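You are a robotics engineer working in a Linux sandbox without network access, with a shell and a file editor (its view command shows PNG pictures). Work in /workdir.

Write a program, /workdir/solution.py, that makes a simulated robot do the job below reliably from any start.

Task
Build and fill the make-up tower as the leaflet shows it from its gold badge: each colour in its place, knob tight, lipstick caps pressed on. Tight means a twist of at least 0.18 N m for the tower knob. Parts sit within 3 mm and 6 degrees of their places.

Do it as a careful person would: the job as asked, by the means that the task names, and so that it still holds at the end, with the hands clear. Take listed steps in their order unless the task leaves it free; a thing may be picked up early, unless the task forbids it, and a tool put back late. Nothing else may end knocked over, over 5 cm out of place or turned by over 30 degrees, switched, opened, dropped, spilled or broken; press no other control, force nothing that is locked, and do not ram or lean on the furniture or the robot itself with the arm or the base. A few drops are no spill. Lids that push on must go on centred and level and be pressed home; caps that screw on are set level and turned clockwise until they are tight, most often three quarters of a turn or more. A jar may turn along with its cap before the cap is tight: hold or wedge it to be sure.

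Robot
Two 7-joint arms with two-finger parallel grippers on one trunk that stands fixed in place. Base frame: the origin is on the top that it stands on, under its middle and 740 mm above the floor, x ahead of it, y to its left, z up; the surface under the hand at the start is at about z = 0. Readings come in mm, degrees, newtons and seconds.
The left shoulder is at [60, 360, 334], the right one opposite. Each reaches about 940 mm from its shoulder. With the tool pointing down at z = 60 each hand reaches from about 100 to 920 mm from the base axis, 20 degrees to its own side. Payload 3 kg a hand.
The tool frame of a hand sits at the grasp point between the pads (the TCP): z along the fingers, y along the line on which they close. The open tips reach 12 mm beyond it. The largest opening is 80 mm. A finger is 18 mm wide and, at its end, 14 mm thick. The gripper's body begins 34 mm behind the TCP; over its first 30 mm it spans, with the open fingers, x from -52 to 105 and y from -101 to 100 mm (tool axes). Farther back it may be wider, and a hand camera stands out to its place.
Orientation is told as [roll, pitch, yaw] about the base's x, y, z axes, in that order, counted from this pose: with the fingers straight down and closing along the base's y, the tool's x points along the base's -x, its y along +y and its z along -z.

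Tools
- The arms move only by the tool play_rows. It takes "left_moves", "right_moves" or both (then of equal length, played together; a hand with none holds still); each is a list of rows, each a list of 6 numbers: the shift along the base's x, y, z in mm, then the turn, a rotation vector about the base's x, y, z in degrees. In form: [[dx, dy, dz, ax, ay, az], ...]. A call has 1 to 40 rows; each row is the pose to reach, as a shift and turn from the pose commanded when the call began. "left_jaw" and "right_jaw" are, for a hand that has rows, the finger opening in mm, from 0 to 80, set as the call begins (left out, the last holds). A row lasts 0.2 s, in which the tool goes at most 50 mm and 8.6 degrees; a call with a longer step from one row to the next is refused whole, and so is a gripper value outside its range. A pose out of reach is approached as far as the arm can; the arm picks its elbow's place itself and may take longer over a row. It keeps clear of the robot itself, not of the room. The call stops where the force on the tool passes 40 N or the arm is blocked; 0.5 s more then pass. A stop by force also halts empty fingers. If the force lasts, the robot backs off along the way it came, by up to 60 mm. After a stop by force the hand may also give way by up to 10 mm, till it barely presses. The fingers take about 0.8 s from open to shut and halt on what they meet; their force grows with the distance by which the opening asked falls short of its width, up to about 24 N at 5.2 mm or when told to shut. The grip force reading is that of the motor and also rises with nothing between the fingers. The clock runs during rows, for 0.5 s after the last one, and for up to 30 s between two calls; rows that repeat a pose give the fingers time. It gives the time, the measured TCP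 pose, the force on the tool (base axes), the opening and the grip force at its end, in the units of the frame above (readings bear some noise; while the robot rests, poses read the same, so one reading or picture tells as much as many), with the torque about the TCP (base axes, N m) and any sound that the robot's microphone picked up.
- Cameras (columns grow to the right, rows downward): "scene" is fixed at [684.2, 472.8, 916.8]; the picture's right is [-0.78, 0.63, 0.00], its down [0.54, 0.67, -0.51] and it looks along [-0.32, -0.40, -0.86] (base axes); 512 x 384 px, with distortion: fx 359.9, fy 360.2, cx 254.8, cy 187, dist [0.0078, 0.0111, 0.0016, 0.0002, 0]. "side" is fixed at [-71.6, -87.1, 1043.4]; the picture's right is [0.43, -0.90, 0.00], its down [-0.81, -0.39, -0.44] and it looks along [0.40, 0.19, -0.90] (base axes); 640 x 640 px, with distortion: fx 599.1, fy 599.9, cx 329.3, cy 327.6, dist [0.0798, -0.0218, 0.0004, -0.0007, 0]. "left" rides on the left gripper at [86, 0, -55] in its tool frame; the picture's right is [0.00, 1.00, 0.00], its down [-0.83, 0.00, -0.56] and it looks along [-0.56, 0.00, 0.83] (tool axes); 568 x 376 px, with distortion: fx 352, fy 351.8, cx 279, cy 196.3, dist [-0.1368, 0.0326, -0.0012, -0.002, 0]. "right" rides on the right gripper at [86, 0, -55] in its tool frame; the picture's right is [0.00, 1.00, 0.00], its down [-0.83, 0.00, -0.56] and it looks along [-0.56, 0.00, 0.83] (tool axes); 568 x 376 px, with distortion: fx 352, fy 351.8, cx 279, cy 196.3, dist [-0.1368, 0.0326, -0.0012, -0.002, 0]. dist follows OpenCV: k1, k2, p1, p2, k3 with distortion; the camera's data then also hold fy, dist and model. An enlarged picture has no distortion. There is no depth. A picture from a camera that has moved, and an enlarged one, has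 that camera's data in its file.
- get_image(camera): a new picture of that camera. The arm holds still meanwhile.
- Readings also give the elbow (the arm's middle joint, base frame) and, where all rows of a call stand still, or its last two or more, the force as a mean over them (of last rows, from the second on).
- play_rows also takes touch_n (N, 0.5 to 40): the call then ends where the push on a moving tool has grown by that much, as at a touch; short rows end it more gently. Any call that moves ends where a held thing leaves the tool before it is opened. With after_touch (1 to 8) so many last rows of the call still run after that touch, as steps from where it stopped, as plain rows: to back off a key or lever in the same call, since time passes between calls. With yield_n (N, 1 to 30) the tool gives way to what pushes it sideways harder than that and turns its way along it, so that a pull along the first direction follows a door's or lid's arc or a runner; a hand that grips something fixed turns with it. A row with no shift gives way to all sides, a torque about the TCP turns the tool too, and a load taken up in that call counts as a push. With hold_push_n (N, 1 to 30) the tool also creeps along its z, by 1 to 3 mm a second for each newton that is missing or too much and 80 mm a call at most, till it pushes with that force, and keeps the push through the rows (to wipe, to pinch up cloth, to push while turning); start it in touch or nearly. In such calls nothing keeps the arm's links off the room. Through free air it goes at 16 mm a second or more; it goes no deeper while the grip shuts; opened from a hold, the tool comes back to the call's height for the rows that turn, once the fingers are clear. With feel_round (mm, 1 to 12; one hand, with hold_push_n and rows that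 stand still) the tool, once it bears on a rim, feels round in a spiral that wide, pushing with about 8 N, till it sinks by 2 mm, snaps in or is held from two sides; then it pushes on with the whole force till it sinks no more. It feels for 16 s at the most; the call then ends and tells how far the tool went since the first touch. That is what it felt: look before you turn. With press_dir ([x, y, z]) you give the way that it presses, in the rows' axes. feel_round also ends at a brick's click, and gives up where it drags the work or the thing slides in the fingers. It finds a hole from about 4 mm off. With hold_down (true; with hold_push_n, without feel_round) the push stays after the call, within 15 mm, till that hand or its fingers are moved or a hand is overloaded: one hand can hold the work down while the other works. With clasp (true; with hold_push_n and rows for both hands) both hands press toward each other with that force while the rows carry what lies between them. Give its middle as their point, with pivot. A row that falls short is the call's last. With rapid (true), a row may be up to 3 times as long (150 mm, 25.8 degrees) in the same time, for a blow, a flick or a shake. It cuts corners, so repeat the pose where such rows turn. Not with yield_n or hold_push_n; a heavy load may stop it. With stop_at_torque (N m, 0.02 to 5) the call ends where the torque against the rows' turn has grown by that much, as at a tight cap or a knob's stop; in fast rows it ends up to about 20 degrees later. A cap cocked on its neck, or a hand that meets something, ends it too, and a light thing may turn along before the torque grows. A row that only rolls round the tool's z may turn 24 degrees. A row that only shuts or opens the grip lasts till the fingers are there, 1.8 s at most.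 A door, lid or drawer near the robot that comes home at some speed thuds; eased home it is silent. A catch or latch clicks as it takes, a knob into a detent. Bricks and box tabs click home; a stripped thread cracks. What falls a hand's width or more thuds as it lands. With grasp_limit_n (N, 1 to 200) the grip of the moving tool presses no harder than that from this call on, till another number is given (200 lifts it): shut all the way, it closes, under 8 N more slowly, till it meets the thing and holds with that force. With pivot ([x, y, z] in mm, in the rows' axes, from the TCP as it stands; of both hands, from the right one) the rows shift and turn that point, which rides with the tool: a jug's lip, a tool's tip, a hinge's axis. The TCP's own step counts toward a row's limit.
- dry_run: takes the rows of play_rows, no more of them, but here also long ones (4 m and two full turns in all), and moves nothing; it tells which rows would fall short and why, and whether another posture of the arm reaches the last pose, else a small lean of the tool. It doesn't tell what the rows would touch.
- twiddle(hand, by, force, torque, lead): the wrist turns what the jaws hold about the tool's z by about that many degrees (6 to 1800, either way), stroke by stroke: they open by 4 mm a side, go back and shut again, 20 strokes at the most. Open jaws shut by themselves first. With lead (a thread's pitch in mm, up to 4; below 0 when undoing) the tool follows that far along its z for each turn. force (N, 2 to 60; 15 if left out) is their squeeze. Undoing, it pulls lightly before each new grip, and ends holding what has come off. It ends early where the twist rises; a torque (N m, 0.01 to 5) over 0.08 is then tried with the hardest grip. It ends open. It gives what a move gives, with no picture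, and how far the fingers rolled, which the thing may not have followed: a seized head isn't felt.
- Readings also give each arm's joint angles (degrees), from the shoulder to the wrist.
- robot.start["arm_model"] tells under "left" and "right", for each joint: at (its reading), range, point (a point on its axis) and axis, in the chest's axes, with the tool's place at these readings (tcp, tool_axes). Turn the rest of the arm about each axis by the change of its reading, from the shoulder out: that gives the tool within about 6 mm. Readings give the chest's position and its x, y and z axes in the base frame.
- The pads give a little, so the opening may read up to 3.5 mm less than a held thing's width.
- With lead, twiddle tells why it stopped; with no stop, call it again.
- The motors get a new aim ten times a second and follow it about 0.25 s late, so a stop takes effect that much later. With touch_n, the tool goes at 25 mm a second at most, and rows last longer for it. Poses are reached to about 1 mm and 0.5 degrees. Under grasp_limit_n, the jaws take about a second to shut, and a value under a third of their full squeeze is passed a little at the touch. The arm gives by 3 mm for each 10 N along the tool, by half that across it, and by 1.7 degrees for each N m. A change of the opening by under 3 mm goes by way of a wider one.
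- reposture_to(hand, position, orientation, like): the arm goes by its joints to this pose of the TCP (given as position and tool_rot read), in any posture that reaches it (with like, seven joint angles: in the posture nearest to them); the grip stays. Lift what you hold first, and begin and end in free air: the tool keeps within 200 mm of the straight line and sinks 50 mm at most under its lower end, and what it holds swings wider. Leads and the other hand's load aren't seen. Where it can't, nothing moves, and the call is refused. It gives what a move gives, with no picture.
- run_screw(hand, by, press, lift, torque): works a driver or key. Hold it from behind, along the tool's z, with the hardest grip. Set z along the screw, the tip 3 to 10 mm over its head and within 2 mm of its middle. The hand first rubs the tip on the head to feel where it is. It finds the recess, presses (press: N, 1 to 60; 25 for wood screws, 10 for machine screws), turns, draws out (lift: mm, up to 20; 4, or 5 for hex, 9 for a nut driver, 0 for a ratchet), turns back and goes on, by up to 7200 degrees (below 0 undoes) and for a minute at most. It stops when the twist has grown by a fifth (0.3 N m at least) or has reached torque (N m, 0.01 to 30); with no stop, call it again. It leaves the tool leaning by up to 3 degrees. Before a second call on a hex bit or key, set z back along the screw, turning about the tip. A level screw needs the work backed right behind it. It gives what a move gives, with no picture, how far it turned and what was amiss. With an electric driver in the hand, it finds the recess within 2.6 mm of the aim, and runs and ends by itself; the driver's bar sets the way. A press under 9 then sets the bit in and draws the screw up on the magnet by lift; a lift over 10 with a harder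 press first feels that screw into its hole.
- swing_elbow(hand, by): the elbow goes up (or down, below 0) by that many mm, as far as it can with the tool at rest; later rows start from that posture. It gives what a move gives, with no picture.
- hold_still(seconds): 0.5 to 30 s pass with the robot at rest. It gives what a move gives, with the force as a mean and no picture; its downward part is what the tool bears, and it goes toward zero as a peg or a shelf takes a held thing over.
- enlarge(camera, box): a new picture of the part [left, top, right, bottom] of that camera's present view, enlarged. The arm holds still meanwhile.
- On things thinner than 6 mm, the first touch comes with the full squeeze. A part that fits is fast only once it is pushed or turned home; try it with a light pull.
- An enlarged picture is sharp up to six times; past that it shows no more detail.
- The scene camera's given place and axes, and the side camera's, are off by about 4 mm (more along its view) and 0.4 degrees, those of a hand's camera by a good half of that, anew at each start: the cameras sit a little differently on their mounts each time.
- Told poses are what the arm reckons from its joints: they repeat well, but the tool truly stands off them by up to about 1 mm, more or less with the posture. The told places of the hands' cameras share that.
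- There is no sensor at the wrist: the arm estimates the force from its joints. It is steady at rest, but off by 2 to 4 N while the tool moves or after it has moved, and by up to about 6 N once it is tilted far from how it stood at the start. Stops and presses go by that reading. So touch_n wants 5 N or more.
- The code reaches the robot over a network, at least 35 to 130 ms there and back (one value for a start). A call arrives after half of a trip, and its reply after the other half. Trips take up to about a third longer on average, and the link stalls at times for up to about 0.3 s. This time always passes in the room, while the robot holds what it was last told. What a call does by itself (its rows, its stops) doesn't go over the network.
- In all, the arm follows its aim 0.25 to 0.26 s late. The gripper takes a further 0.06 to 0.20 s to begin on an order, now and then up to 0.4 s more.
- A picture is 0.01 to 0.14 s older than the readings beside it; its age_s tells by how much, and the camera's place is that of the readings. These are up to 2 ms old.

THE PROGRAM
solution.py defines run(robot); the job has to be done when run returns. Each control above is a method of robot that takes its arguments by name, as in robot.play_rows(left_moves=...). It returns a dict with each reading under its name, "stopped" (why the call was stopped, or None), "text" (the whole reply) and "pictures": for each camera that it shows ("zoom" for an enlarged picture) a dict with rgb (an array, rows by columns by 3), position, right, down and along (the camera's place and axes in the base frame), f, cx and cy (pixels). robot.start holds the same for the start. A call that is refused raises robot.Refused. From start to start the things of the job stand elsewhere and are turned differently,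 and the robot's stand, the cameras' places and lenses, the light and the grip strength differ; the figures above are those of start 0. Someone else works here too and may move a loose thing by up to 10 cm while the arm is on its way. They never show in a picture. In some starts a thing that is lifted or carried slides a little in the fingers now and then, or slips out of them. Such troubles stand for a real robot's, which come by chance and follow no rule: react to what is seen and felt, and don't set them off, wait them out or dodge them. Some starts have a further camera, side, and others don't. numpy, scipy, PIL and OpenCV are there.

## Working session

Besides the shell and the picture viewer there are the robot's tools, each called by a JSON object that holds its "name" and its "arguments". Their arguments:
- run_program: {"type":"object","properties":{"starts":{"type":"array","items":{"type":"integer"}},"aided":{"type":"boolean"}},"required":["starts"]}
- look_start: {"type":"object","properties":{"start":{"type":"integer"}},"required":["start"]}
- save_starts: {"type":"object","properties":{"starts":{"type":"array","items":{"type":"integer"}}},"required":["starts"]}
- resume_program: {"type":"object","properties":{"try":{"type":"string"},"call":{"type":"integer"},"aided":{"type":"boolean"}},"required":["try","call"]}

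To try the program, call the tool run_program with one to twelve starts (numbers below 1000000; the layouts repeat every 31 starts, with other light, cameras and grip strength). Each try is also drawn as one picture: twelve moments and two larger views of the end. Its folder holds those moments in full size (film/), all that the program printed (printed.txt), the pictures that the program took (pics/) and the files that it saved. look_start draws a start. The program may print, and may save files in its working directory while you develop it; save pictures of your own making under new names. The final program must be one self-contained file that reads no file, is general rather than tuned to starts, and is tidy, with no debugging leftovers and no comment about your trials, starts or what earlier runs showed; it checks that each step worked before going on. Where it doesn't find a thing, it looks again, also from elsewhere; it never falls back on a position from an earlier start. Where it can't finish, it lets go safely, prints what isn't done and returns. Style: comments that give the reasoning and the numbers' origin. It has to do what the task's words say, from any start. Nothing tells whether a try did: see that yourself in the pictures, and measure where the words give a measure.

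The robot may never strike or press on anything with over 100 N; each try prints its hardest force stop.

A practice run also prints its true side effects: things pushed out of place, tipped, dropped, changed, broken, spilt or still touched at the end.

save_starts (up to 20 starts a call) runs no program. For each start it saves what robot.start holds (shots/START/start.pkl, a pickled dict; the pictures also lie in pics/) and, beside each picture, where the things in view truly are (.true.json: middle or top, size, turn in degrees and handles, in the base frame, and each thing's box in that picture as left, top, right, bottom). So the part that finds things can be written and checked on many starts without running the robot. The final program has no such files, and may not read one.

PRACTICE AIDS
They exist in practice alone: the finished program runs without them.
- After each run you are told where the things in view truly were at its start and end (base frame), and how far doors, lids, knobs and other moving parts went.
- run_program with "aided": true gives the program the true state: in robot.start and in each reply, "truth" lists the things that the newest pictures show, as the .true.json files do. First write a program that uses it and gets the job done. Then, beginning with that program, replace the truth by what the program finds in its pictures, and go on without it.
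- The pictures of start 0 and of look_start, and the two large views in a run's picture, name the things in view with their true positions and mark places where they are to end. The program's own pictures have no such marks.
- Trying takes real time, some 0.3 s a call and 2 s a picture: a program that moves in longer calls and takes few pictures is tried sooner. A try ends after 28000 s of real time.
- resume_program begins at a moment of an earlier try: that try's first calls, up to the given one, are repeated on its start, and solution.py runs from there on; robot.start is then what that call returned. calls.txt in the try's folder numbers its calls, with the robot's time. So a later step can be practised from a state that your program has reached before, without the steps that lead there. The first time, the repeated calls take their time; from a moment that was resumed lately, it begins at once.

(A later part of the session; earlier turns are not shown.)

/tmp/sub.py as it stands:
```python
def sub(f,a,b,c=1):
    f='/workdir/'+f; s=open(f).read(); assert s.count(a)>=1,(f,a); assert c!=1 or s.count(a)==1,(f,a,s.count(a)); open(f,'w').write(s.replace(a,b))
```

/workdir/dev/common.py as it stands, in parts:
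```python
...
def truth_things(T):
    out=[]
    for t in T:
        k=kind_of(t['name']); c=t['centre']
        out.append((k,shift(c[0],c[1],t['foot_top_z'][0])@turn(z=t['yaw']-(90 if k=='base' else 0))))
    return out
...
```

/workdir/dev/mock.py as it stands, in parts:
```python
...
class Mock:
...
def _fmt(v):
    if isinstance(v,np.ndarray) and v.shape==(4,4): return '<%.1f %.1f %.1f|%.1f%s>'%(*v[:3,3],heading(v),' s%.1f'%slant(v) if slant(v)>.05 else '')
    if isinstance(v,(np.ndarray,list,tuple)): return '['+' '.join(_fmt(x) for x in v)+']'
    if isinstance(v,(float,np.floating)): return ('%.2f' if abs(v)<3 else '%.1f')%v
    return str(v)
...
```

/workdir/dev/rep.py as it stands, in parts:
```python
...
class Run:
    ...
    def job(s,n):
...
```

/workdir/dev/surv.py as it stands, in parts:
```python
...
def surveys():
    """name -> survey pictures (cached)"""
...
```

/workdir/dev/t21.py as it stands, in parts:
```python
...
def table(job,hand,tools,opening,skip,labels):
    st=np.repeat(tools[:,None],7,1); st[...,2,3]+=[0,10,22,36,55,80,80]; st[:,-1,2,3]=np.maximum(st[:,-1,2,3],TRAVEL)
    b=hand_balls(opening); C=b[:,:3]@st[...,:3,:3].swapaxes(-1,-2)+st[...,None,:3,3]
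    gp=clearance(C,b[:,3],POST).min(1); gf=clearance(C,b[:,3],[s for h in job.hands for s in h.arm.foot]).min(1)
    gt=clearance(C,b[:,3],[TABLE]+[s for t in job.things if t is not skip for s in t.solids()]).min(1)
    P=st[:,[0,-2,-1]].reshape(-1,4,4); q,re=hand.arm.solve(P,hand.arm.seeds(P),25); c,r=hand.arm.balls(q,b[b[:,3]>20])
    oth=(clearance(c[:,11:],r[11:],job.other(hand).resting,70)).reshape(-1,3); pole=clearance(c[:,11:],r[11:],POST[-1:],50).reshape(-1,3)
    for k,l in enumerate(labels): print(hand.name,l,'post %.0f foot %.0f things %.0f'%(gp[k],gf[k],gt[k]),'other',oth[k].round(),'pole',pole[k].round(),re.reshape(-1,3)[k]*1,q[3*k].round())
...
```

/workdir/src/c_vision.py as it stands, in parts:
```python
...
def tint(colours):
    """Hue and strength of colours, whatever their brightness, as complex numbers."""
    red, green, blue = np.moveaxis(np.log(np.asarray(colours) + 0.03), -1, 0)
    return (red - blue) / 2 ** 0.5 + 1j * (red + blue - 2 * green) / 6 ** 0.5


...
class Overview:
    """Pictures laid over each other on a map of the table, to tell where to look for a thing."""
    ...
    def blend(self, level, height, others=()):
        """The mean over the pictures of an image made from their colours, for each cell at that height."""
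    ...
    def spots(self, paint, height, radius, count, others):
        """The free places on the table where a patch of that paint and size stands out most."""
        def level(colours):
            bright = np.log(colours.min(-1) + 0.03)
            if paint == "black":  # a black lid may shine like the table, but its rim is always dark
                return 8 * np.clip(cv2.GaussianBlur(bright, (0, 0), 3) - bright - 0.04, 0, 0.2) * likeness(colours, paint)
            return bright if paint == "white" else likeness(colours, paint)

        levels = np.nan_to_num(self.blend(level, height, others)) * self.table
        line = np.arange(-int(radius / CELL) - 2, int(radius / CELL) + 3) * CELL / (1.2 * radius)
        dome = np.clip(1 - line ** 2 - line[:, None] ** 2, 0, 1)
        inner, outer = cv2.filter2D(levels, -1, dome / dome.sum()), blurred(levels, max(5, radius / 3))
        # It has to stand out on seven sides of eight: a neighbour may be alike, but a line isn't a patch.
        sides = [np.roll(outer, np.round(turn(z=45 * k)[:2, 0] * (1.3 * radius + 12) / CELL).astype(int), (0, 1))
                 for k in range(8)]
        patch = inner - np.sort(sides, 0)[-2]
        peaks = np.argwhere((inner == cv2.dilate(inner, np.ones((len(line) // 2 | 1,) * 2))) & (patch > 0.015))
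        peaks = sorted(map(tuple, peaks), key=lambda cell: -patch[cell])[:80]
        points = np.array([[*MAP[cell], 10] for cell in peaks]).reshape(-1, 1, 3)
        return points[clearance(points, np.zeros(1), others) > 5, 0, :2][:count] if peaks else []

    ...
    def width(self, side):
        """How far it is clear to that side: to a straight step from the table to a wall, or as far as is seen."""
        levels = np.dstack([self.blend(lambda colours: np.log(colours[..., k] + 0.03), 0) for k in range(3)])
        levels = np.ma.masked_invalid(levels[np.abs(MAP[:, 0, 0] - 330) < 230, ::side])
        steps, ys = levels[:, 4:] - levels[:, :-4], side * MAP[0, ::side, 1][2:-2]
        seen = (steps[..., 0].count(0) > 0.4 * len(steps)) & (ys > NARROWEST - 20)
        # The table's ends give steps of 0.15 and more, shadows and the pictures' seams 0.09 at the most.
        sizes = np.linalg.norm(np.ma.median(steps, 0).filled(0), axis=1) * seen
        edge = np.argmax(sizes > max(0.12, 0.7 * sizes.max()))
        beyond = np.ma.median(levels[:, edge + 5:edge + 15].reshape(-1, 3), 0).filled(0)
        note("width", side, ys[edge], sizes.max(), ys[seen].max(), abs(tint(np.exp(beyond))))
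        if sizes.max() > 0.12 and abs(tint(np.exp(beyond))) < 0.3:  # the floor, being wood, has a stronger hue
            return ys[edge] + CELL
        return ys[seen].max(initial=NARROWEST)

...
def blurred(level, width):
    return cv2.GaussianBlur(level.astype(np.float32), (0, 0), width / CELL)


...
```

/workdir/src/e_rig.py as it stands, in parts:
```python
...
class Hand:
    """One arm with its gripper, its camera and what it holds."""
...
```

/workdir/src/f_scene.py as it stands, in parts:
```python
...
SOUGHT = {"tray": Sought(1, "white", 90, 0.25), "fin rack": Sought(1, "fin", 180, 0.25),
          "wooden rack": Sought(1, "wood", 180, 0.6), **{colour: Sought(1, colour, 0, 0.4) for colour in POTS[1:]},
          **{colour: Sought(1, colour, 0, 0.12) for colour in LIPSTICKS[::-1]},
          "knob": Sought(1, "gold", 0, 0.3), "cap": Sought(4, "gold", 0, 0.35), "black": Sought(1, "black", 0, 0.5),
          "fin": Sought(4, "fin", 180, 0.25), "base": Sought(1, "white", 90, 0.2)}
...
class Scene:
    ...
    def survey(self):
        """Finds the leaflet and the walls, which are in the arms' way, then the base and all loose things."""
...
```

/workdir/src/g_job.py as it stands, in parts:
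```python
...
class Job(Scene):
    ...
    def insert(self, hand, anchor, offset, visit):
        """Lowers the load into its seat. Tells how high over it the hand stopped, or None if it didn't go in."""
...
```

```bash
cd /workdir && sed -n 330,520p src/g_job.py; sed -n 128,168p src/c_vision.py
```

```text
        hand.line(shift(z=handling.entry + 25) @ hand.aim, step=8)
        return None

    def press_home(self, hand, thing):
        """Presses on a thing from above with the fingertips, and tells how far its top is over its height."""
        tips = carried(hand.aim, [(x, 0, 12) for x in (-9, 0, 9)])
        # An upright hand presses with the middle of its tips, a leaning one with their lower edge.
        tip = tips[tips[:, 2].argmin() if slant(hand.aim @ DOWN) > 5 else 1]
        down = shift(*np.r_[thing.pose[:2, 3], max(map(top, thing.solids()))] - tip) @ hand.aim
        hand.line(shift(z=SLIDE + 8) @ down, jaw=50 * (thing.kind == "tray"))  # on two sockets, lest it tip
        hand.line(shift(z=-6) @ down, step=3, touch_n=TOUCH + 4)  # a cap snaps on at about 5 N
        height = hand.pose[2, 3] - down[2, 3]
        note("pressed", thing.kind, height, hand.heard)
        hand.line(shift(z=45) @ down, step=15)
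        return height

    def shown(self, thing, picture):
        """Whether the picture shows the thing in its seat."""
        if thing.kind != "tray":
            self.confirm(thing.on, [picture], 12)
        pose, score = self.locate(thing, [picture], 2, 3)
        return score > 0.6 * SOUGHT[thing.kind].least and apart(pose, thing.pose) < 3

    def check(self, hand, thing, height):
        """Whether a thing that was let go so high over its seat is in it. What isn't there at all is lost."""
        pictures = [hand.look()]
        if thing.kind in LIPSTICKS or thing.kind == "knob":  # one is soft, the other stands loose
            pictures = itertools.chain(pictures, itertools.islice(self.views_round(thing.pose, 260), 3))
            height = 0 if any(self.shown(thing, picture) for picture in pictures) else -np.inf
        elif not self.shown(thing, pictures[0]) or height > HOME or thing.kind == "cap":
            height = self.press_home(hand, thing)
        if height < -HOME:
            raise Lost(thing)
        if height > HOME:
            thing.pose, thing.on = shift(z=height) @ thing.pose, None
        return height <= HOME

    def install(self, seat):
        """Fills the seat, unless an earlier attempt did, and tells whether the part is in it."""
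        anchor, = self.all(seat.anchor)
        if any(thing.on is anchor and apart(thing.pose, anchor.pose @ seat.offset) < 5 for thing in self.all(seat.kind)):
            return True
        hand = next((hand for hand in self.hands if hand.load), None) or self.fetch(seat)
        if hand.load.kind != seat.kind:
            self.set_aside(hand)
            return False
        for _ in range(2):
            visit = self.visit_with_load(hand, anchor.pose @ seat.offset)
            if visit and (height := self.insert(hand, anchor, seat.offset, visit)) is not None:
                thing = self.release(hand, visit.opening)
                thing.pose, thing.on = anchor.pose @ seat.offset, anchor
                return self.check(hand, thing, height)
        note("ASIDE")
        self.set_aside(hand, anchor.pose @ seat.offset)
        return False

    # ------------------------------------------------------------ tightening the knob

    def at_knob(self, yaw, height=0.0):
        """The tool pose on the knob's head. The fingertips are then 6 over the tray's sockets."""
        return shift(*self.base.pose[:3, 3]) @ tool_pose((0, 0, 110 + height), yaw)

    def stroke(self):
        """The hand, and the yaws from and to which it can turn the knob clockwise in one grip; or None."""
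        yaws, best = np.arange(360, -361, -15), (74, None)
        tools = np.array([self.at_knob(yaw) for yaw in yaws])
        for hand in self.hands:
            free = self.costs(hand, tools, np.tile(UP, (len(tools), 1)), 38, *self.all("knob")) < 6
            rolls = hand.arm.solve(tools, hand.arm.seeds(tools))[0][:, 6]
            first = 0
            for k, yaw in enumerate(yaws):
                if not free[k] or not free[k - 1] or abs(rolls[k] - rolls[k - 1]) > 90:
                    first = k
                elif best[0] < yaws[first] - yaw <= 270:
                    best = yaws[first] - yaw, (hand, yaws[first], yaw)
        return best[1]

    def turn_knob(self, hand, yaws, step, **options):
        """Turns from yaw to yaw while pressing down. Tells the last yaw, if the pads slipped, and the mean torque.

        The table alone holds the tower against hardly more than the twist that is asked for, so the hand
        presses on it: by 3.5 mm, which is 12 N. Pads that slip round the knob also sink down on it.
        """
        def tool(yaw):  # the hand follows the thread's pitch of 1 mm
            return self.at_knob(yaw, (yaw - yaws[0]) / 360 - 3.5)

        hand.press([tool(yaws[0])])
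        give, torques = hand.pose[2, 3] - hand.aim[2, 3], []
        for start, end in zip(yaws, yaws[1:]):
            stopped = hand.press([tool(yaw) for yaw in spaced(start, end, step)], **options)
            slipped = bool(stopped) or hand.pose[2, 3] - hand.aim[2, 3] < give - 0.9
            torques.append(hand.torque[2])
            note("turned", yaws[0] - end, stopped and stopped[30:60], give, hand.pose[2, 3] - hand.aim[2, 3], hand.force[2], hand.torque[2], hand.heard)
            if stopped or slipped and options:
                break
        return end + (heading(hand.aim @ DOWN) - end + 20) % 360 - 20, slipped, np.mean(torques[len(torques) // 4:])

    def tighten(self, knob):
        """Turns the knob stroke by stroke till the pads slip, which they do at 0.3 to 0.5 N m.

        A slow turn with a new grip then has to make them slip again, and to show the twist that is asked for.
        """
        if not (stroke := self.stroke()):
            raise Trouble("no hand can turn the knob")
        hand, first, last = stroke
        note("stroke", hand.name, first, last)
        self.go(hand, self.at_knob(first, 60), [self.at_knob(yaw) for yaw in spaced(first, last, 8)])
        pictures = [hand.look()]
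        self.confirm(knob.on, pictures, 12)
        hand.line(self.at_knob(first, 30), jaw=38)
        self.confirm(knob.on, pictures + [hand.look()], 2)
        missed = hand.line(self.at_knob(first), step=5, touch_n=TOUCH + 1)
        turned, slipped, tight = 0, False, False
        while not tight and turned < 9 * 360:  # it takes a little over six turns
            idle = hand.steady_torque()[2] if slipped else None  # the reading has an offset
            if not missed:
                hand.jaws(0)
            if missed or not 22.5 < hand.width < 27.5:
                self.release(hand, 38)
                raise Lost(knob)
            if slipped:
                yaw, slipped, twist = self.turn_knob(hand, spaced(first, first - 42, 6), 2)
                tight = slipped and twist - idle > 1.1 * TIGHT
                note("twist", twist - idle, slipped)
            else:
                yaw, slipped, _ = self.turn_knob(hand, spaced(first, last, 90), 12, stop_at_torque=0.25)
            turned += max(first - yaw, 200 * slipped)
            hand.play([self.at_knob(yaw)], 38)
            if not tight:
                hand.play([self.at_knob(angle) for angle in spaced(yaw, first, 22)])
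        hand.line(shift(z=45) @ hand.aim, step=15)
        knob.pose = knob.on.pose @ shift(z=6)
        self.confirm(knob.on, [hand.look()], 12)
        if not tight:
            raise Trouble("the knob doesn't get tight")
        return True

    # ------------------------------------------------------------ the whole job

    def persist(self, step, *arguments):
        """Repeats a step till it has worked. A refused way costs no motion, so it counts for little."""
        patience, lost, reason = 12.0, None, "it doesn't go in"
        while patience > 0:
            try:
                if lost:
                    lost, thing = None, lost
                    self.find_again(thing)
                if step(*arguments):
                    return
                patience -= 1
            except self.setbacks as trouble:
                note("TROUBLE", repr(trouble))
                patience -= 0.2 if isinstance(trouble, OutOfReach) else 1
                lost, reason = getattr(trouble, "thing", None), str(trouble)
        raise Trouble(reason)

    def build(self, steps):
        """Works through the steps, and takes each off the list when it is done."""
        if not self.base:
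            self.persist(self.orient, self.survey())
        while steps:
            self.persist(self.install, steps[0])
            if steps[0].kind == "knob":
                self.persist(self.tighten, *self.all("knob"))
            steps.pop(0)
            note("DONE", len(STEPS) - len(steps))

    def withdraw(self):
        for hand in self.hands:
            with suppress(*self.setbacks):
                if hand.load:
                    self.set_aside(hand)
            with suppress(*self.setbacks):
                self.park(hand)


def run(robot):
    job, steps = Job(robot), list(STEPS)
    try:
        job.build(steps)
    except job.setbacks as trouble:
        print(f"Stopped: {trouble}. Not done:", ", ".join(NAMES.get(seat.kind, seat.kind) for seat in steps))
    else:
        print("The tower is built and filled.")
    job.withdraw()
class Outline:
    """The edges of a shape that a picture should show, and the step in colour across each.

    Looking for that very step keeps a match off shadows and off the other side of a thin wall.
    """

    def __init__(self, picture, shape, pose, others, camera=None):
        camera = picture.camera if camera is None else camera
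        eye, solids = camera[:3, 3], placed(pose, shape)
        depth = np.linalg.norm(pose[:3, 3] - eye)
        spacing = max(1 + max(solid.half.max() for solid in shape) / 35, 2.5 * depth / picture.focal[0])
        rows = [edges(solid, eye, spacing) for solid in solids]
        owner = np.repeat(np.arange(len(rows)), [len(r) for r in rows])
        points, directions, sunk = np.moveaxis(np.vstack(rows), 1, 0)
        across = unit(np.cross(points - eye, directions))
        solids += [*others, *picture.riders]
        paints = np.array([PAINTS[solid.paint] for solid in solids] + [PAINTS["table"]])
        sides, own = [], []
        for side in (-0.2, 0.2):
            which, normals, far = cast(eye, unit(points + side * across - eye), solids)
            # Upright faces get about half the light, and what lies behind an edge is in its shade.
            shade = (0.55 + 0.45 * normals[:, 2].clip(0)) * np.where((which == owner) | (which < 0), 1, 0.87)
            sides.append(paints[which] * shade[:, None])
            own.append(which == owner)
        step = np.nan_to_num(sides[1] - sides[0])
        pixels = picture.pixels(points + sunk, camera)
        along = unit(picture.pixels(points + sunk + 0.1 * directions, camera) - pixels)
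        normals = along[:, ::-1] * [-1, 1]
        scale = ((picture.pixels(points + sunk + across, camera) - pixels) * normals).sum(1)
        size = np.linalg.norm(step, axis=1)
        keep = (own[0] | own[1]) & (size > 0.2) & picture.inside(pixels)
        self.picture, self.count = picture, keep.sum()
        self.points = carried(inverse(pose), (points + sunk)[keep])
        self.normals = (normals * np.sign(scale)[:, None])[keep]
        self.scale = np.abs(scale[keep])  # pixels to a mm
        # Shadows change the brightness but not the hue, so a step in hue is trusted where there is one.
        hue = step - step.mean(1, keepdims=True)
        sought = hue + (step - hue) * np.clip(1.5 - np.linalg.norm(hue, axis=1, keepdims=True) / 0.14, 0.05, 1)
        self.step = sought[keep] / (sought * step)[keep].sum(1, keepdims=True)
        self.weights = np.minimum(size[keep], 0.8)
        self.inward = np.where(own[1], 1.0, -1.0)[keep]
```

```bash
cd /workdir && cat dev/harness.py dev/build.py dev/t47.py dev/mockall.sh dev/t51.py dev/log.py; cat dev/blind.py; cat /tmp/sub.py
```

```text
# ======== development harness
import pickle as _pk, time as _tm, sys as _sys, os as _os
def _fmt(v):
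    if isinstance(v,np.ndarray) and v.shape==(4,4): return '<%.1f %.1f %.1f|%.1f%s>'%(*v[:3,3],heading(v),' s%.1f'%slant(v) if slant(v)>.05 else '')
    if isinstance(v,(np.ndarray,list,tuple)): return '['+' '.join(_fmt(x) for x in v)+']'
    if isinstance(v,(float,np.floating)): return ('%.2f' if abs(v)<3 else '%.1f')%v
    return str(v)
class Proxy:
    def __init__(s,robot,n=0): s.r=robot; s.start=robot.start; s.Refused=robot.Refused; s.n=n; s.last=None; s.npic=0; s.spent=0; s.t0=_tm.time(); s.simt=s.sim0=robot.start.get('time',0)
    def __getattr__(s,name):
        def f(**k):
            if s.simt-s.sim0>LIMIT: raise RuntimeError('time limit')
            t=_tm.time(); r=getattr(s.r,name)(**k); s.spent+=_tm.time()-t; s.n+=1; s.last=r; s.simt=r.get('time',s.simt)
            with open('calls.pkl','ab') as o: _pk.dump((s.n,name,k,r),o)
            return r
        return f
_P=None
def note(*a):
    with open('notes.txt','a') as o: o.write('%d '%_P.n+' '.join(_fmt(x) for x in a)+'\n')
def snapshot(job,tag):
    d=dict(n=_P.n,start={k:v for k,v in _P.start.items() if k not in('pictures','text','truth')},done=len(STEPS)-len(_STEPS),walls=[tuple(w) for w in job.walls],
           things=[dict(kind=t.kind,pose=t.pose,on=job.things.index(t.on) if t.on else None) for t in job.things],
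           hands=[{k:((job.things.index(v) if v else None) if k=='load' else v) for k,v in vars(h).items() if k not in('robot','arm','resting')} for h in job.hands])
    _pk.dump(d,open(f'state_{_P.n:04d}_{tag}.pkl','wb'))
def restore(path):
    import base64; d=_pk.loads(base64.b64decode(path)); _P.start=d['start']; _P.n=d['n']
    job=Job(_P); job.things=[Thing(t['kind'],t['pose']) for t in d['things']]
    for x,t in zip(job.things,d['things']): x.on=None if t['on'] is None else job.things[t['on']]
    job.base=job.all('base')[0]; del _STEPS[:d['done']]; job.walls=[Solid(*w) for w in d.get('walls',[])]
    for h,v in zip(job.hands,d['hands']):
        vars(h).update(v); h.load=job.things[h.load] if h.load is not None else None
    return job
RESUME=None
LIMIT=1400
_STEPS=list(STEPS)
def main(job):
    try: job.build(_STEPS)
    except Trouble as t: print('Stopped:',t,len(_STEPS)); note('STOPPED',t)
    job.withdraw()
_pers=Job.persist; _again=Scene.find_again
def _persist(self,step,*a):
    snapshot(self,step.__name__+'_'+getattr(a[0],'kind','')); return _pers(self,step,*a)
def _find_again(self,lost):
    snapshot(self,'lost%d'%self.things.index(lost)); return _again(self,lost)
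Job.persist=_persist; Scene.find_again=_find_again
def run(robot):
    global _P
    _P=Proxy(robot)
    job=restore(RESUME) if RESUME else Job(_P)
    try: main(job)
    except Exception:
        import traceback; note(traceback.format_exc()); print(traceback.format_exc().splitlines()[-1][:100])
    note('END real',round(_tm.time()-_P.t0),'in calls',round(_P.spent),'sim',_P.simt,'cpu',round(_tm.process_time()))
import sys
names=['a_base','b_parts','d_arm','c_vision','e_rig','f_scene','g_job']
if len(sys.argv)>1 and sys.argv[1]=='final':
    open('/workdir/solution.py','w').write(''.join(open(f'/workdir/src/{n}.py').read() for n in names))
else:
    extra=sys.argv[1] if len(sys.argv)>1 else ''
    s=''.join(open(f'/workdir/src/{n}.py').read() for n in names)+'\n'+open('/workdir/dev/harness.py').read()+'\n'+(open(extra).read() if extra else '')
    import re,base64
    m=re.search(r"^RESUME='(.*)'",s,re.M)
    if m: s=s.replace(m.group(0),'RESUME=%r'%base64.b64encode(open(m.group(1),'rb').read()))
    open('/workdir/solution.py','w').write(s)
"""Survey regression on logged pictures: python3 dev/t47.py part parts"""
import sys; sys.path.insert(0,'/workdir/dev')
from surv import *
from mock import Mock,_fmt
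import common
S=surveys(); names=[k for k in S if not k.startswith(('021','029_start3','029_start44','029_start54'))]
if len(sys.argv)>3: names=[k for k in names if re.search(sys.argv[3],k)]
for name in names[int(sys.argv[1])::int(sys.argv[2])]:
    n=int(name.split('start')[1])%31; R=Mock(n); job=Job(R); P=S[name]; N={}
    common.note=lambda *a: N.setdefault(a[0],[]).append(a[1:])
    it=iter([P,[],[],[]]); job.overview=lambda h,v:next(it); Hand.calibrate=lambda s,p:None
    try: job.survey()
    except Trouble as t: print(name,t); continue
    T=[(k,p) for f in glob.glob(f'/workdir/shots/{n}/pics/*.true.json') for k,p in truth_things(json.load(open(f))['things']) if k in SHAPES] if (json:=__import__('json')) else 0
    miss={k for k,p in T if not any(apart(t.pose,p)<7 for t in job.all(k))}
    short=[k for k,v in SOUGHT.items() if len(job.all(k))<v.count]
    low={k:round(sorted(s for s,p in v[0][0])[::-1][:SOUGHT[k].count][-1]/SOUGHT[k].least,1) for k,v in N.items() if k in SOUGHT and k!='base' and v[0][0]}
    print(name,'MISS',miss or '',short or '',{k:v for k,v in low.items() if v<1.3},_fmt([w[1:] for w in N['width']]),[round(abs(w.pose[1,3])-w.half[1]-90) for w in job.walls[:2]],flush=True)
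cd /workdir; export OMP_NUM_THREADS=1
python3 dev/mock.py '[0,1,2,3,4,5,6,7,8,9,10,11,12,13,14]' blind > /tmp/m_a.txt 2>&1 &
python3 dev/mock.py '[15,16,17,18,19,20,21,22,23,24,25,26,27,28,29,30]' blind > /tmp/m_b.txt 2>&1; wait
cat /tmp/m_a.txt /tmp/m_b.txt | sed 's/ calls [0-9]* sim/ sim/' | cut -c1-230
import sys; sys.path.insert(0,'/workdir/dev')
from rep import *
import common, inspect
R=Run('030_start38'); job=R.job(140); job.move(job.base,shift(260.2,-149.8)@turn(z=-89.9))
for h in job.hands: h.read(R.C[157][2]); h.aim=h.pose
h=job.hands[1]; h.load=job.all('black')[0]; h.held=inverse(h.pose)@h.load.pose
src=open('/workdir/src/f_scene.py').read()
_cl=common.clearance
def cl(c,r,s,e=40.):
    g=_cl(c,r,s,e); print(len(r),np.round(g[0]),np.round(g.min()),g.argmin(),len(g),end=' | '); 
    if len(r)>200: print()
    return g
common.clearance=cl
print(len(job.route(h,h.rest)))
common.clearance=_cl; print()
for P in (h.aim,read_pose(R.C[151][2],'right')):
    ps=np.array([raised(P)]+[shift(x,-100,150)@raised(P) for x in (0,100)]); print(h.arm.solve(ps,h.arm.seeds(ps))[0].round(),h.arm.solve(ps,h.arm.seeds(ps))[1])
for n in (150,151): print(np.round(R.C[n][1]['right_moves'])[::4].tolist())
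import sys; sys.path.insert(0,'/workdir/dev')
import numpy as np, glob
from calls import calls
d=glob.glob('/workdir/runs/'+sys.argv[1])[0]; a,b=map(int,sys.argv[2:4]); what=sys.argv[4:]
for n,name,k,r in calls(d):
    if n<a: continue
    if n>b: break
    h='left' if 'left_moves' in k or k.get('camera')=='left' or k.get('hand')=='left' else 'right'
    kk={x:(v if 'moves' not in x else (len(v),np.round(v[-1],1).tolist())) for x,v in k.items()}
    print(n,name,str(kk).replace("'",'')[:110],*([r[h+'_position'],r[h+'_tool_rot'],'w',r[h+'_width'],'F',r[h+'_force'],(r['stopped'] or '')[:70],r.get('heard') or ''] if h+'_position' in r else []))
    if what and r.get('truth') and name!='dry_run': print('     ',[(t['name'].split()[0],t['centre'],t['tilt']) for t in r['truth'] if any(w in t['name'] for w in what)])
def _survey():
    job.things=[Thing(t.kind,t.pose.copy()) for t in R.things]; job.base=job.all('base')[0]
    e=max(448,max(-t.pose[1,3] for t in R.things)+35); job.walls=[box((-2000,2000),(-e-90,-2000),(0,2000)),box((-2000,2000),(max(552,max(t.pose[1,3] for t in R.things)+35)+90,2000),(0,2000)),box((job.all('leaflet')[0].pose[0,3]+145,2000),(-2000,2000),(0,2000))]
    for f in job.all('fin'): f.on=job.all('fin rack')[0]
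def _locate(thing,pictures,radius,rise=0): return thing.pose,1
job.orient=lambda p:True; job.survey=_survey; job.locate=_locate; job.see_load=lambda hand:None
common.fit=lambda p,s,pose,*a,**k:(pose,None)
job.confirm=lambda *a:None
def _again(lost):
    if lost.on: return
    job.things.remove(lost); t=next(t for t in R.things if t.kind==lost.kind and not any(alike(t.pose,x.pose) for x in job.all(t.kind))); job.things.append(Thing(t.kind,t.pose.copy()))
job.find_again=_again
def sub(f,a,b,c=1):
    f='/workdir/'+f; s=open(f).read(); assert s.count(a)>=1,(f,a); assert c!=1 or s.count(a)==1,(f,a,s.count(a)); open(f,'w').write(s.replace(a,b))
```

```bash
cd /workdir && export OMP_NUM_THREADS=1 && cat dev/surv.py && python3 - <<'E'
import sys; sys.path.insert(0,'/tmp')
from sub import sub
sub('src/c_vision.py',"abs(tint(np.exp(beyond))) < 0.3:","abs(tint(np.exp(beyond))) < 0.23:")
E
cat > dev/t52.py <<'E'
import sys; sys.path.insert(0,'/workdir/dev')
from surv import *
from mock import Mock,_fmt
import common, json
S=surveys(); name=sys.argv[1]; kind=sys.argv[2]
n=int(name.split('start')[1])%31; R=Mock(n); job=Job(R); P=S[name]; N={}
common.note=lambda *a: print(_fmt(a)) if a[0] in (kind,'base','width') else None
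_sp=Overview.spots
def sp(s,paint,h,r,c,o):
    out=_sp(s,paint,h,r,c,o); print(paint,h,round(r),np.array(out).tolist()) if paint==SOUGHT[kind].paint else 0; return out
Overview.spots=sp
it=iter([P,[],[],[]]); job.overview=lambda h,v:next(it); Hand.calibrate=lambda s,p:None
job.survey()
print([(k,_fmt(p)) for f in glob.glob(f'/workdir/shots/{n}/pics/*scene*.true.json') for k,p in truth_things(json.load(open(f))['things']) if k in (kind,'base')])
ov=Overview(P); im=np.dstack([np.nan_to_num(ov.blend(lambda c:c[...,k],0)) for k in (2,1,0)])*120*(0.5+0.5*ov.table[...,None])
cv2.imwrite('/workdir/dev/m.png',cv2.resize(np.clip(im,0,255).astype(np.uint8)[::-1,::-1],None,fx=2.4,fy=2.4))
E
python3 dev/t52.py 030_start46 tray
```

```text
import sys; sys.path.insert(0,'/workdir/dev')
from rep import *
def surveys():
    """name -> survey pictures (cached)"""
    f='/tmp/surveys.pkl'; S=pickle.load(open(f,'rb')) if os.path.exists(f) else {}; new=False
    for d in sorted(glob.glob('/workdir/runs/02[159]_start*')+glob.glob('/workdir/runs/0[3-9]*_start*')):
        name=os.path.basename(d)
        if name in S or not os.path.exists(d+'/calls.pkl'): continue
        C={n:(nm,k,r) for n,nm,k,r in itertools.islice(calls(d),60)}
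        if min(C)>1: continue
        n0=int(name.split('start')[1])%31; st=pickle.load(open(f'/workdir/shots/{n0}/start.pkl','rb'))
        class Rb: start=st; Refused=RuntimeError
        job=Job(Rb); P=[]
        for h in job.hands:
            Q=[]
            for n in [n for n in C if C[n][0]=='get_image' and C[n][1]['camera']==h.name and n<=32][:5]:
                h.read(C[n-1][2]); r=C[n][2]
                class R2: get_image=staticmethod(lambda **k: r)
                h.robot=R2; Q.append(h.look())
            h.calibrate(Q); P+=Q
        S[name]=[vars(p) for p in P]; new=True
        for p in S[name]: p['riders']=[tuple(r) for r in p['riders']]; p['colours']=p['colours'].astype(np.float16)
    if new: pickle.dump(S,open(f,'wb'))
    out={}
    for k,L in S.items():
        out[k]=[]
        for v in L:
            p=Picture.__new__(Picture); vars(p).update(v); p.riders=[Solid(*r) for r in p.riders]; p.colours=p.colours.astype(np.float32); out[k].append(p)
    return out
if __name__=='__main__':
    ims=[]
    for k,P in surveys().items():
        O=Overview(P); im=np.dstack([np.nan_to_num(O.blend(lambda c:c[...,i],0)) for i in range(3)])[::-1,::-1]
        im=np.clip(im*120,0,255).astype(np.uint8)[:,300:].copy(); lf=O.leaflet(); im[::4,65]=(255,0,0)
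        cv2.putText(im,k[9:]+' %d %d'%(lf[1,3],heading(lf)),(3,15),0,.5,(255,255,0),1); ims.append(im)
    mont(ims,8)
[width -1 496.0 0.78 784.0 0.12]
[width 1 792.0 1.07 804.0 0.38]
white 10 87 [[-48.0, 176.0], [296.0, 156.0], [-20.0, -616.0]]
[base <564.0 48.0 0.0|0.0> [[0.68 <299.5 147.8 0.0|3.1>] [0.02 <-63.2 -629.2 0.0|0.0>] [0.01 <-32.2 221.1 0.0|0.0>]]]
white 10 57 [[-56.0, 200.0], [-56.0, -196.0], [-32.0, -600.0], [532.0, -700.0]]
[tray [[0.05 <-32.9 -592.8 0.0|63.4>] [-0.00 <571.0 -632.4 0.0|23.7>]]]
[('base', '<300.0 150.0 0.0|-180.0>'), ('tray', '<478.0 264.0 0.0|-15.0>')]
```

View /workdir/dev/m.png

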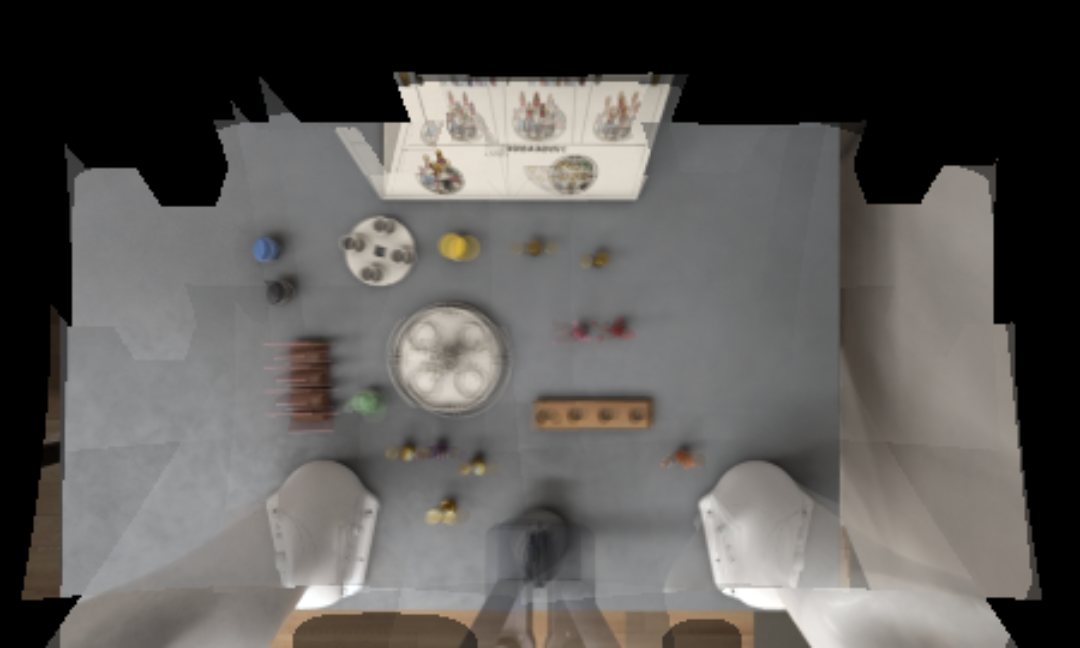

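```bash
cd /workdir && export OMP_NUM_THREADS=1 && sed -i 's/^ov=Overview(P).*/ov=Overview(P); O=[s for t in job.things if t.kind in ("leaflet","base") for s in t.solids()]+POST+[s for h in job.hands for s in h.arm.foot]\nL=np.nan_to_num(ov.blend(lambda c:np.log(c.min(-1)+.03),10,O))*ov.table; im=np.dstack([L*200+128]*3)/' dev/t52.py && python3 dev/t52.py 030_start46 tray >/dev/null
```

```text
(no output)
```

View /workdir/dev/m.png

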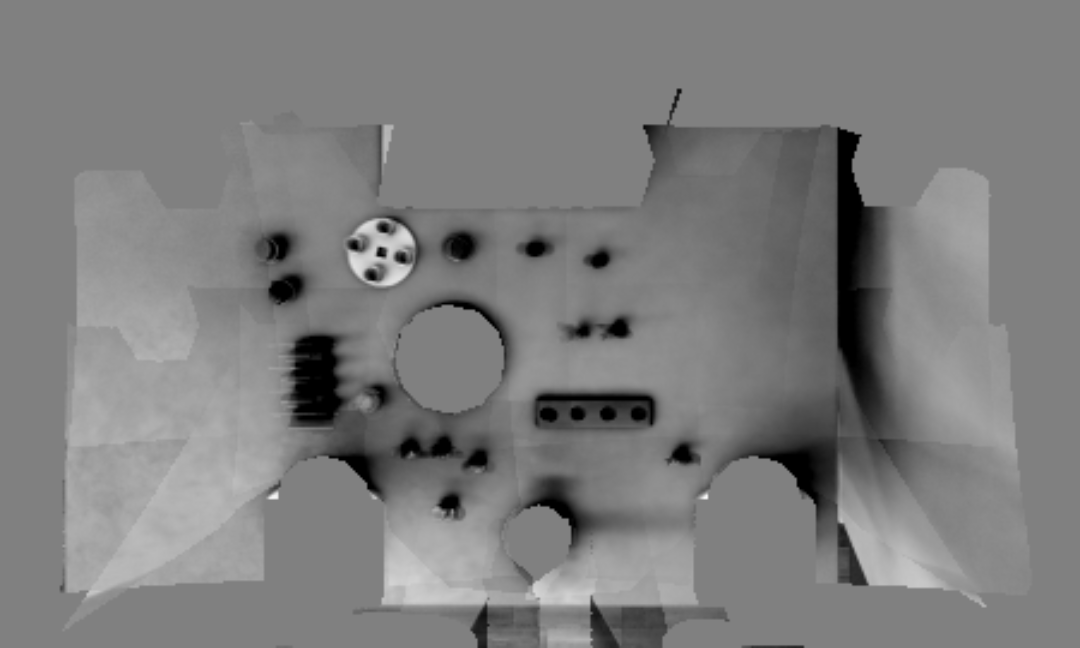

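```bash
cd /workdir && export OMP_NUM_THREADS=1 && python3 - <<'E'
import sys; sys.path.insert(0,'/tmp')
from sub import sub
sub('src/c_vision.py',"""        levels = np.nan_to_num(self.blend(level, height, others)) * self.table
""","""        levels = np.where(self.table, self.blend(level, height, others), np.nan)
        if paint == "white":  # what is lighter than its surroundings counts, what is darker may be a hollow in it
            levels = (levels - blurred(np.nan_to_num(levels), 60) / (blurred(np.isfinite(levels), 60) + 1e-3)).clip(0)
        levels = np.nan_to_num(levels)
""")
E
python3 dev/t52.py 030_start46 tray; (python3 dev/t47.py 0 2 > /tmp/a.txt 2>&1 & python3 dev/t47.py 1 2 > /tmp/b.txt 2>&1; wait); cat /tmp/a.txt /tmp/b.txt | cut -c1-200
```

```text
[width -1 496.0 0.78 784.0 0.12]
[width 1 792.0 1.07 804.0 0.38]
white 10 87 [[296.0, 152.0], [0.0, -564.0], [-36.0, 168.0]]
[base <564.0 48.0 0.0|0.0> [[0.68 <299.5 147.8 0.0|2.9>] [0.03 <1.5 -610.8 0.0|-0.0>] [0.01 <-11.2 204.7 0.0|-0.0>]]]
white 10 57 [[476.0, 260.0], [16.0, -548.0], [296.0, 288.0], [292.0, -456.0]]
[tray [[0.58 <477.9 262.5 0.0|75.2>] [0.03 <-6.2 -509.1 0.0|33.1>] [0.02 <276.8 -459.2 0.0|44.7>]]]
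[('base', '<300.0 150.0 0.0|-180.0>'), ('tray', '<478.0 264.0 0.0|-15.0>')]
025_start0 MISS   {} [[596.0 0.34 788.0 0.10] [760.0 2.07 816.0 0.41]] [600, 816]
025_start4 MISS   {} [[644.0 0.24 788.0 0.09] [720.0 1.54 808.0 0.34]] [648, 808]
029_start41 MISS   {} [[696.0 0.15 788.0 0.08] [696.0 1.59 808.0 0.30]] [700, 808]
030_start33 MISS   {} [[644.0 0.26 784.0 0.08] [716.0 1.58 812.0 0.32]] [648, 812]
030_start37 MISS   {} [[644.0 0.31 788.0 0.09] [744.0 1.57 804.0 0.28]] [648, 804]
030_start40 MISS   {} [[-888.0 0.10 792.0 0.00] [448.0 1.58 808.0 0.39]] [792, 808]
030_start44 MISS   {} [[-888.0 0.10 784.0 0.00] [596.0 1.58 804.0 0.31]] [784, 804]
030_start46 MISS   {} [[496.0 0.78 784.0 0.12] [792.0 1.07 804.0 0.38]] [500, 804]
030_start54 MISS   {} [[444.0 0.57 792.0 0.17] [-892.0 0.06 808.0 0.00]] [448, 808]
025_start1 MISS   {} [[644.0 0.30 788.0 0.11] [720.0 1.61 804.0 0.29]] [648, 804]
025_start5 MISS   {} [[644.0 0.36 788.0 0.09] [716.0 1.90 804.0 0.34]] [648, 804]
029_start50 MISS {'black'} ['black'] {'black': np.float64(0.6)} [[544.0 0.60 784.0 0.12] [744.0 1.01 808.0 0.39]] [548, 808]
030_start34 MISS   {} [[444.0 0.50 784.0 0.17] [780.0 0.20 804.0 0.02]] [448, 784]
030_start38 MISS   {} [[-888.0 0.06 792.0 0.00] [548.0 1.44 804.0 0.31]] [792, 804]
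030_start42 MISS   {} [[644.0 0.29 792.0 0.09] [720.0 1.70 804.0 0.31]] [648, 804]
030_start45 MISS   {} [[644.0 0.17 784.0 0.09] [716.0 1.60 808.0 0.34]] [648, 808]
030_start48 MISS   {} [[-888.0 0.12 788.0 0.00] [644.0 1.62 812.0 0.30]] [788, 812]
030_start55 MISS   {} [[548.0 0.66 788.0 0.11] [744.0 1.13 808.0 0.39]] [552, 808]
```

```bash
cd /workdir && export OMP_NUM_THREADS=1 && python3 dev/t52.py 029_start50 black; for s in 40 44 45 48; do echo == $s; grep -n -B7 -A5 "Lost('the black" runs/030_start$s/notes.txt | cut -c1-200 | head -40; done
```

```text
[width -1 544.0 0.60 784.0 0.12]
[width 1 744.0 1.01 808.0 0.39]
[base <588.0 136.0 0.0|-5.0> [[0.53 <349.4 99.4 0.0|1.6>] [0.06 <365.9 385.0 0.0|0.1>] [0.04 <38.4 -629.4 0.0|0.0>]]]
black 30 20 [[88.0, 276.0], [88.0, -444.0], [448.0, 344.0], [88.0, -276.0], [-8.0, -552.0], [532.0, -540.0], [84.0, 444.0], [164.0, 432.0]]
[black [[0.32 <113.2 434.9 0.0|0.3>] [0.20 <551.7 -555.8 0.0|-0.0>] [0.18 <-5.6 -533.8 0.0|-0.0>]]]
[('base', '<350.0 100.0 0.0|-180.0>'), ('black', '<353.0 241.0 0.0|-42.0>')]
== 40
== 44
== 45
== 48
```

```bash
cd /workdir && for s in 40 44 45 48; do echo == $s; grep -n -B6 -A5 "black pot" runs/030_start$s/notes.txt | cut -c1-200 | head -36; done
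```

```text
== 40
76-117 tower 0.40
77-117 sits fin [0.27 -0.36 0.55 0.00 0.00 0.06] 0.76
78-117 DONE 4
79-117 plan directly black right <216.6 297.2 0.0|0.5> 45.0 1.44 2.98 53.2 [0.68 -0.18 0.71]
80-122 locate black [3.6 1.04 -0.05 0.00 0.00 0.00] 0.69
81-124 locate black [0.04 -0.05 -0.04 0.00 0.00 -0.00] 0.47
82:124 TROUBLE Lost("the black pot isn't where it was")
83-134 black [[0.76 <-14.3 -129.9 19.2|-166.9 s90.0>] [0.70 <220.8 299.7 0.0|-0.4>] [0.35 <706.7 25.8 0.0|-0.0>]]
84-134 plan by_a_spot black right <-14.3 -129.9 19.2|-166.9 s90.0> 90.0 6.5 0.83 47 [-0.69 -0.16 0.71]
85-135 TROUBLE OutOfReach('the right hand has no way there')
86-135 plan by_a_spot black right <-14.3 -129.9 19.2|-166.9 s90.0> 90.0 8.3 0.83 47 [-0.84 -0.20 0.50]
87-139 locate black [4.8 -2.17 -0.00 0.00 0.00 -9.9] 0.01
88:139 TROUBLE Lost("the black pot isn't where it was")
89-142 UNTWIST right [41.5 -51.2 -26.4 121.5 -21.0 105.3 18.4] [-8.9 -41.8 -0.40 122.7 -0.30 99.3 -9.3] None
90-154 black [[0.71 <219.4 294.4 0.0|0.3>] [0.41 <534.8 -81.5 0.0|-0.0>] [0.35 <62.9 -806.4 0.0|-0.0>]]
91-154 plan directly black right <219.4 294.4 0.0|0.3> 45.0 1.37 2.98 53.2 [0.71 0.00 0.71]
92-158 locate black [0.03 3.9 -0.43 0.00 0.00 0.04] 0.79
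93-160 locate black [0.98 -0.29 0.09 0.00 0.00 -0.00] 0.47
94:160 TROUBLE Lost("the black pot isn't where it was")
95-165 UNTWIST right [53.6 -56.1 -30.3 120.6 -26.6 109.5 26.0] [-8.8 -42.0 -0.40 122.8 -0.30 99.1 -9.3] None
96-171 black [[0.55 <220.6 299.6 0.0|-0.4>] [0.37 <82.8 271.8 0.0|0.1>] [0.34 <721.2 47.2 19.2|-103.4 s90.0>]]
97-171 plan directly black right <220.6 299.6 0.0|-0.4> 30.0 2.34 2.86 53.2 [0.00 0.00 1.00]
98-176 locate black [-0.47 -1.51 -0.36 0.00 0.00 0.03] 0.78
99-178 locate black [0.27 -0.12 -0.77 0.00 0.00 0.06] 0.80
== 44
96-158 badge <243.9 -165.7 -0.1|-37.8> [1.00 0.00 0.00 0.30] 0.62
97-158 still there fin 0.55
98-158 DONE 4
99-158 plan directly black left <441.4 -66.4 0.0|0.8> 22.0 0.93 3.2 53.2 [0.00 0.00 1.00]
100-162 locate black [0.19 0.94 -0.64 0.00 0.00 0.05] 0.85
101-164 locate black [0.00 0.02 -0.67 0.00 0.00 0.06] 0.04
102:164 TROUBLE Lost("the black pot isn't where it was")
103-174 tray [[0.04 <357.4 352.1 0.0|52.6>] [0.01 <171.0 32.1 0.0|10.8>] [0.00 <618.3 -159.4 0.0|48.0>]]
104-174 black [[0.50 <404.1 77.7 0.0|0.6>] [0.46 <459.1 112.4 0.0|-0.0>] [0.46 <455.2 69.2 0.0|0.6>]]
105-174 plan directly black left <404.1 77.7 0.0|0.6> 22.0 0.92 3.2 53.2 [0.00 0.00 1.00]
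106-178 locate black [-2.87 1.03 0.18 0.00 0.00 -0.01] 0.47
107:178 TROUBLE Lost("the black pot isn't where it was")
108-189 tray [[0.66 <425.0 105.2 0.0|34.6>] [0.03 <845.9 300.0 0.0|30.0>] [0.02 <79.2 177.1 0.0|8.1>]]
109-189 black [[0.77 <506.4 -120.8 0.0|0.8>] [0.77 <506.4 -120.8 0.0|0.8>] [0.53 <97.5 273.8 0.0|0.0>]]
110-189 plan directly black left <506.4 -120.8 0.0|0.8> 22.0 1.35 3.2 53.2 [0.00 0.00 1.00]
111-191 UNTWIST right [43.2 -51.7 -27.1 121.2 -21.7 105.9 19.5] [-8.9 -42.0 -0.20 122.8 -0.30 99.2 -8.9] None
112-195 locate black [0.33 0.06 -0.27 0.00 0.00 0.02] 0.59
== 45
76-113 tower 0.42
77-113 sits fin [-0.78 -0.31 1.60 0.00 0.00 0.15] 0.87
78-113 DONE 4
79-113 plan directly black right <431.7 336.5 0.0|0.7> 22.0 1.01 3.5 53.2 [0.00 0.00 1.00]
80-117 locate black [-1.10 0.86 -0.51 0.00 0.00 0.04] 0.77
81-119 locate black [0.01 -0.00 -0.48 0.00 0.00 0.04] 0.06
82:119 TROUBLE Lost("the black pot isn't where it was")
83-131 black [[0.83 <458.3 289.3 0.0|1.2>] [0.83 <458.3 289.3 0.0|1.1>] [0.46 <167.9 220.0 0.0|-0.0>]]
84-131 plan directly black right <458.3 289.3 0.0|1.2> 22.0 0.97 3.5 53.2 [0.00 0.00 1.00]
85-137 locate black [0.57 -1.17 -0.51 0.00 0.00 0.04] 0.79
86-139 locate black [0.20 0.14 -0.94 0.00 0.00 0.07] 0.81
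87-141 grasp None 38.0 [0.16 0.19 0.25 0.04 -0.22 -0.02] [-2.50 -1.00 1.40]
== 48
76-117 tower 0.46
77-117 sits fin [-0.31 0.18 0.94 0.00 0.00 0.10] 0.94
78-117 DONE 4
79-117 plan directly black right <288.7 287.5 0.0|0.7> 22.0 1.23 3.3 53.2 [0.00 0.00 1.00]
80-121 locate black [-0.05 0.93 -0.41 0.00 0.00 0.03] 0.85
81-123 locate black [0.01 0.01 -0.41 0.00 0.00 0.03] 0.04
82:123 TROUBLE Lost("the black pot isn't where it was")
83-134 black [[0.90 <227.3 229.7 0.0|1.3>] [0.44 <64.3 -229.1 0.0|-0.0>] [0.43 <773.8 29.6 0.0|0.0>]]
84-134 plan directly black right <227.3 229.7 0.0|1.3> 22.0 1.90 3.3 53.2 [0.00 0.00 1.00]
85-139 locate black [0.25 0.36 -0.45 0.00 0.00 0.04] 0.85
86-141 locate black [-0.19 -0.01 -0.67 0.00 0.00 0.04] 0.87
87-143 grasp None 38.1 [0.32 0.31 0.15 -0.15 -0.15 -0.25] [-0.60 0.50 0.50]
88-144 DROPPED black <227.8 230.0 80.1|16.2 s0.2> stopped in row 5 (right hand): the held thing left the tool; the commanded pose is now the measured one None
89:144 TROUBLE Lost("the black pot isn't where it was")
90-149 UNTWIST right [-119.7 59.3 148.0 120.0 -29.5 112.2 30.5] [-9.2 -41.9 -0.20 122.7 -0.20 99.3 -9.3] None
91-156 black [[0.89 <237.0 210.1 0.0|1.7>] [0.27 <321.9 -69.9 19.2|-138.4 s90.0>] [0.21 <174.6 163.6 19.2|41.0 s90.0>]]
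92-156 plan directly black right <237.0 210.1 0.0|1.7> 22.0 0.97 3.3 53.2 [0.00 0.00 1.00]
93-160 locate black [0.06 0.55 -0.42 0.00 0.00 0.03] 0.86
94-162 locate black [0.07 -0.15 -0.68 0.00 0.00 0.05] 0.87
```

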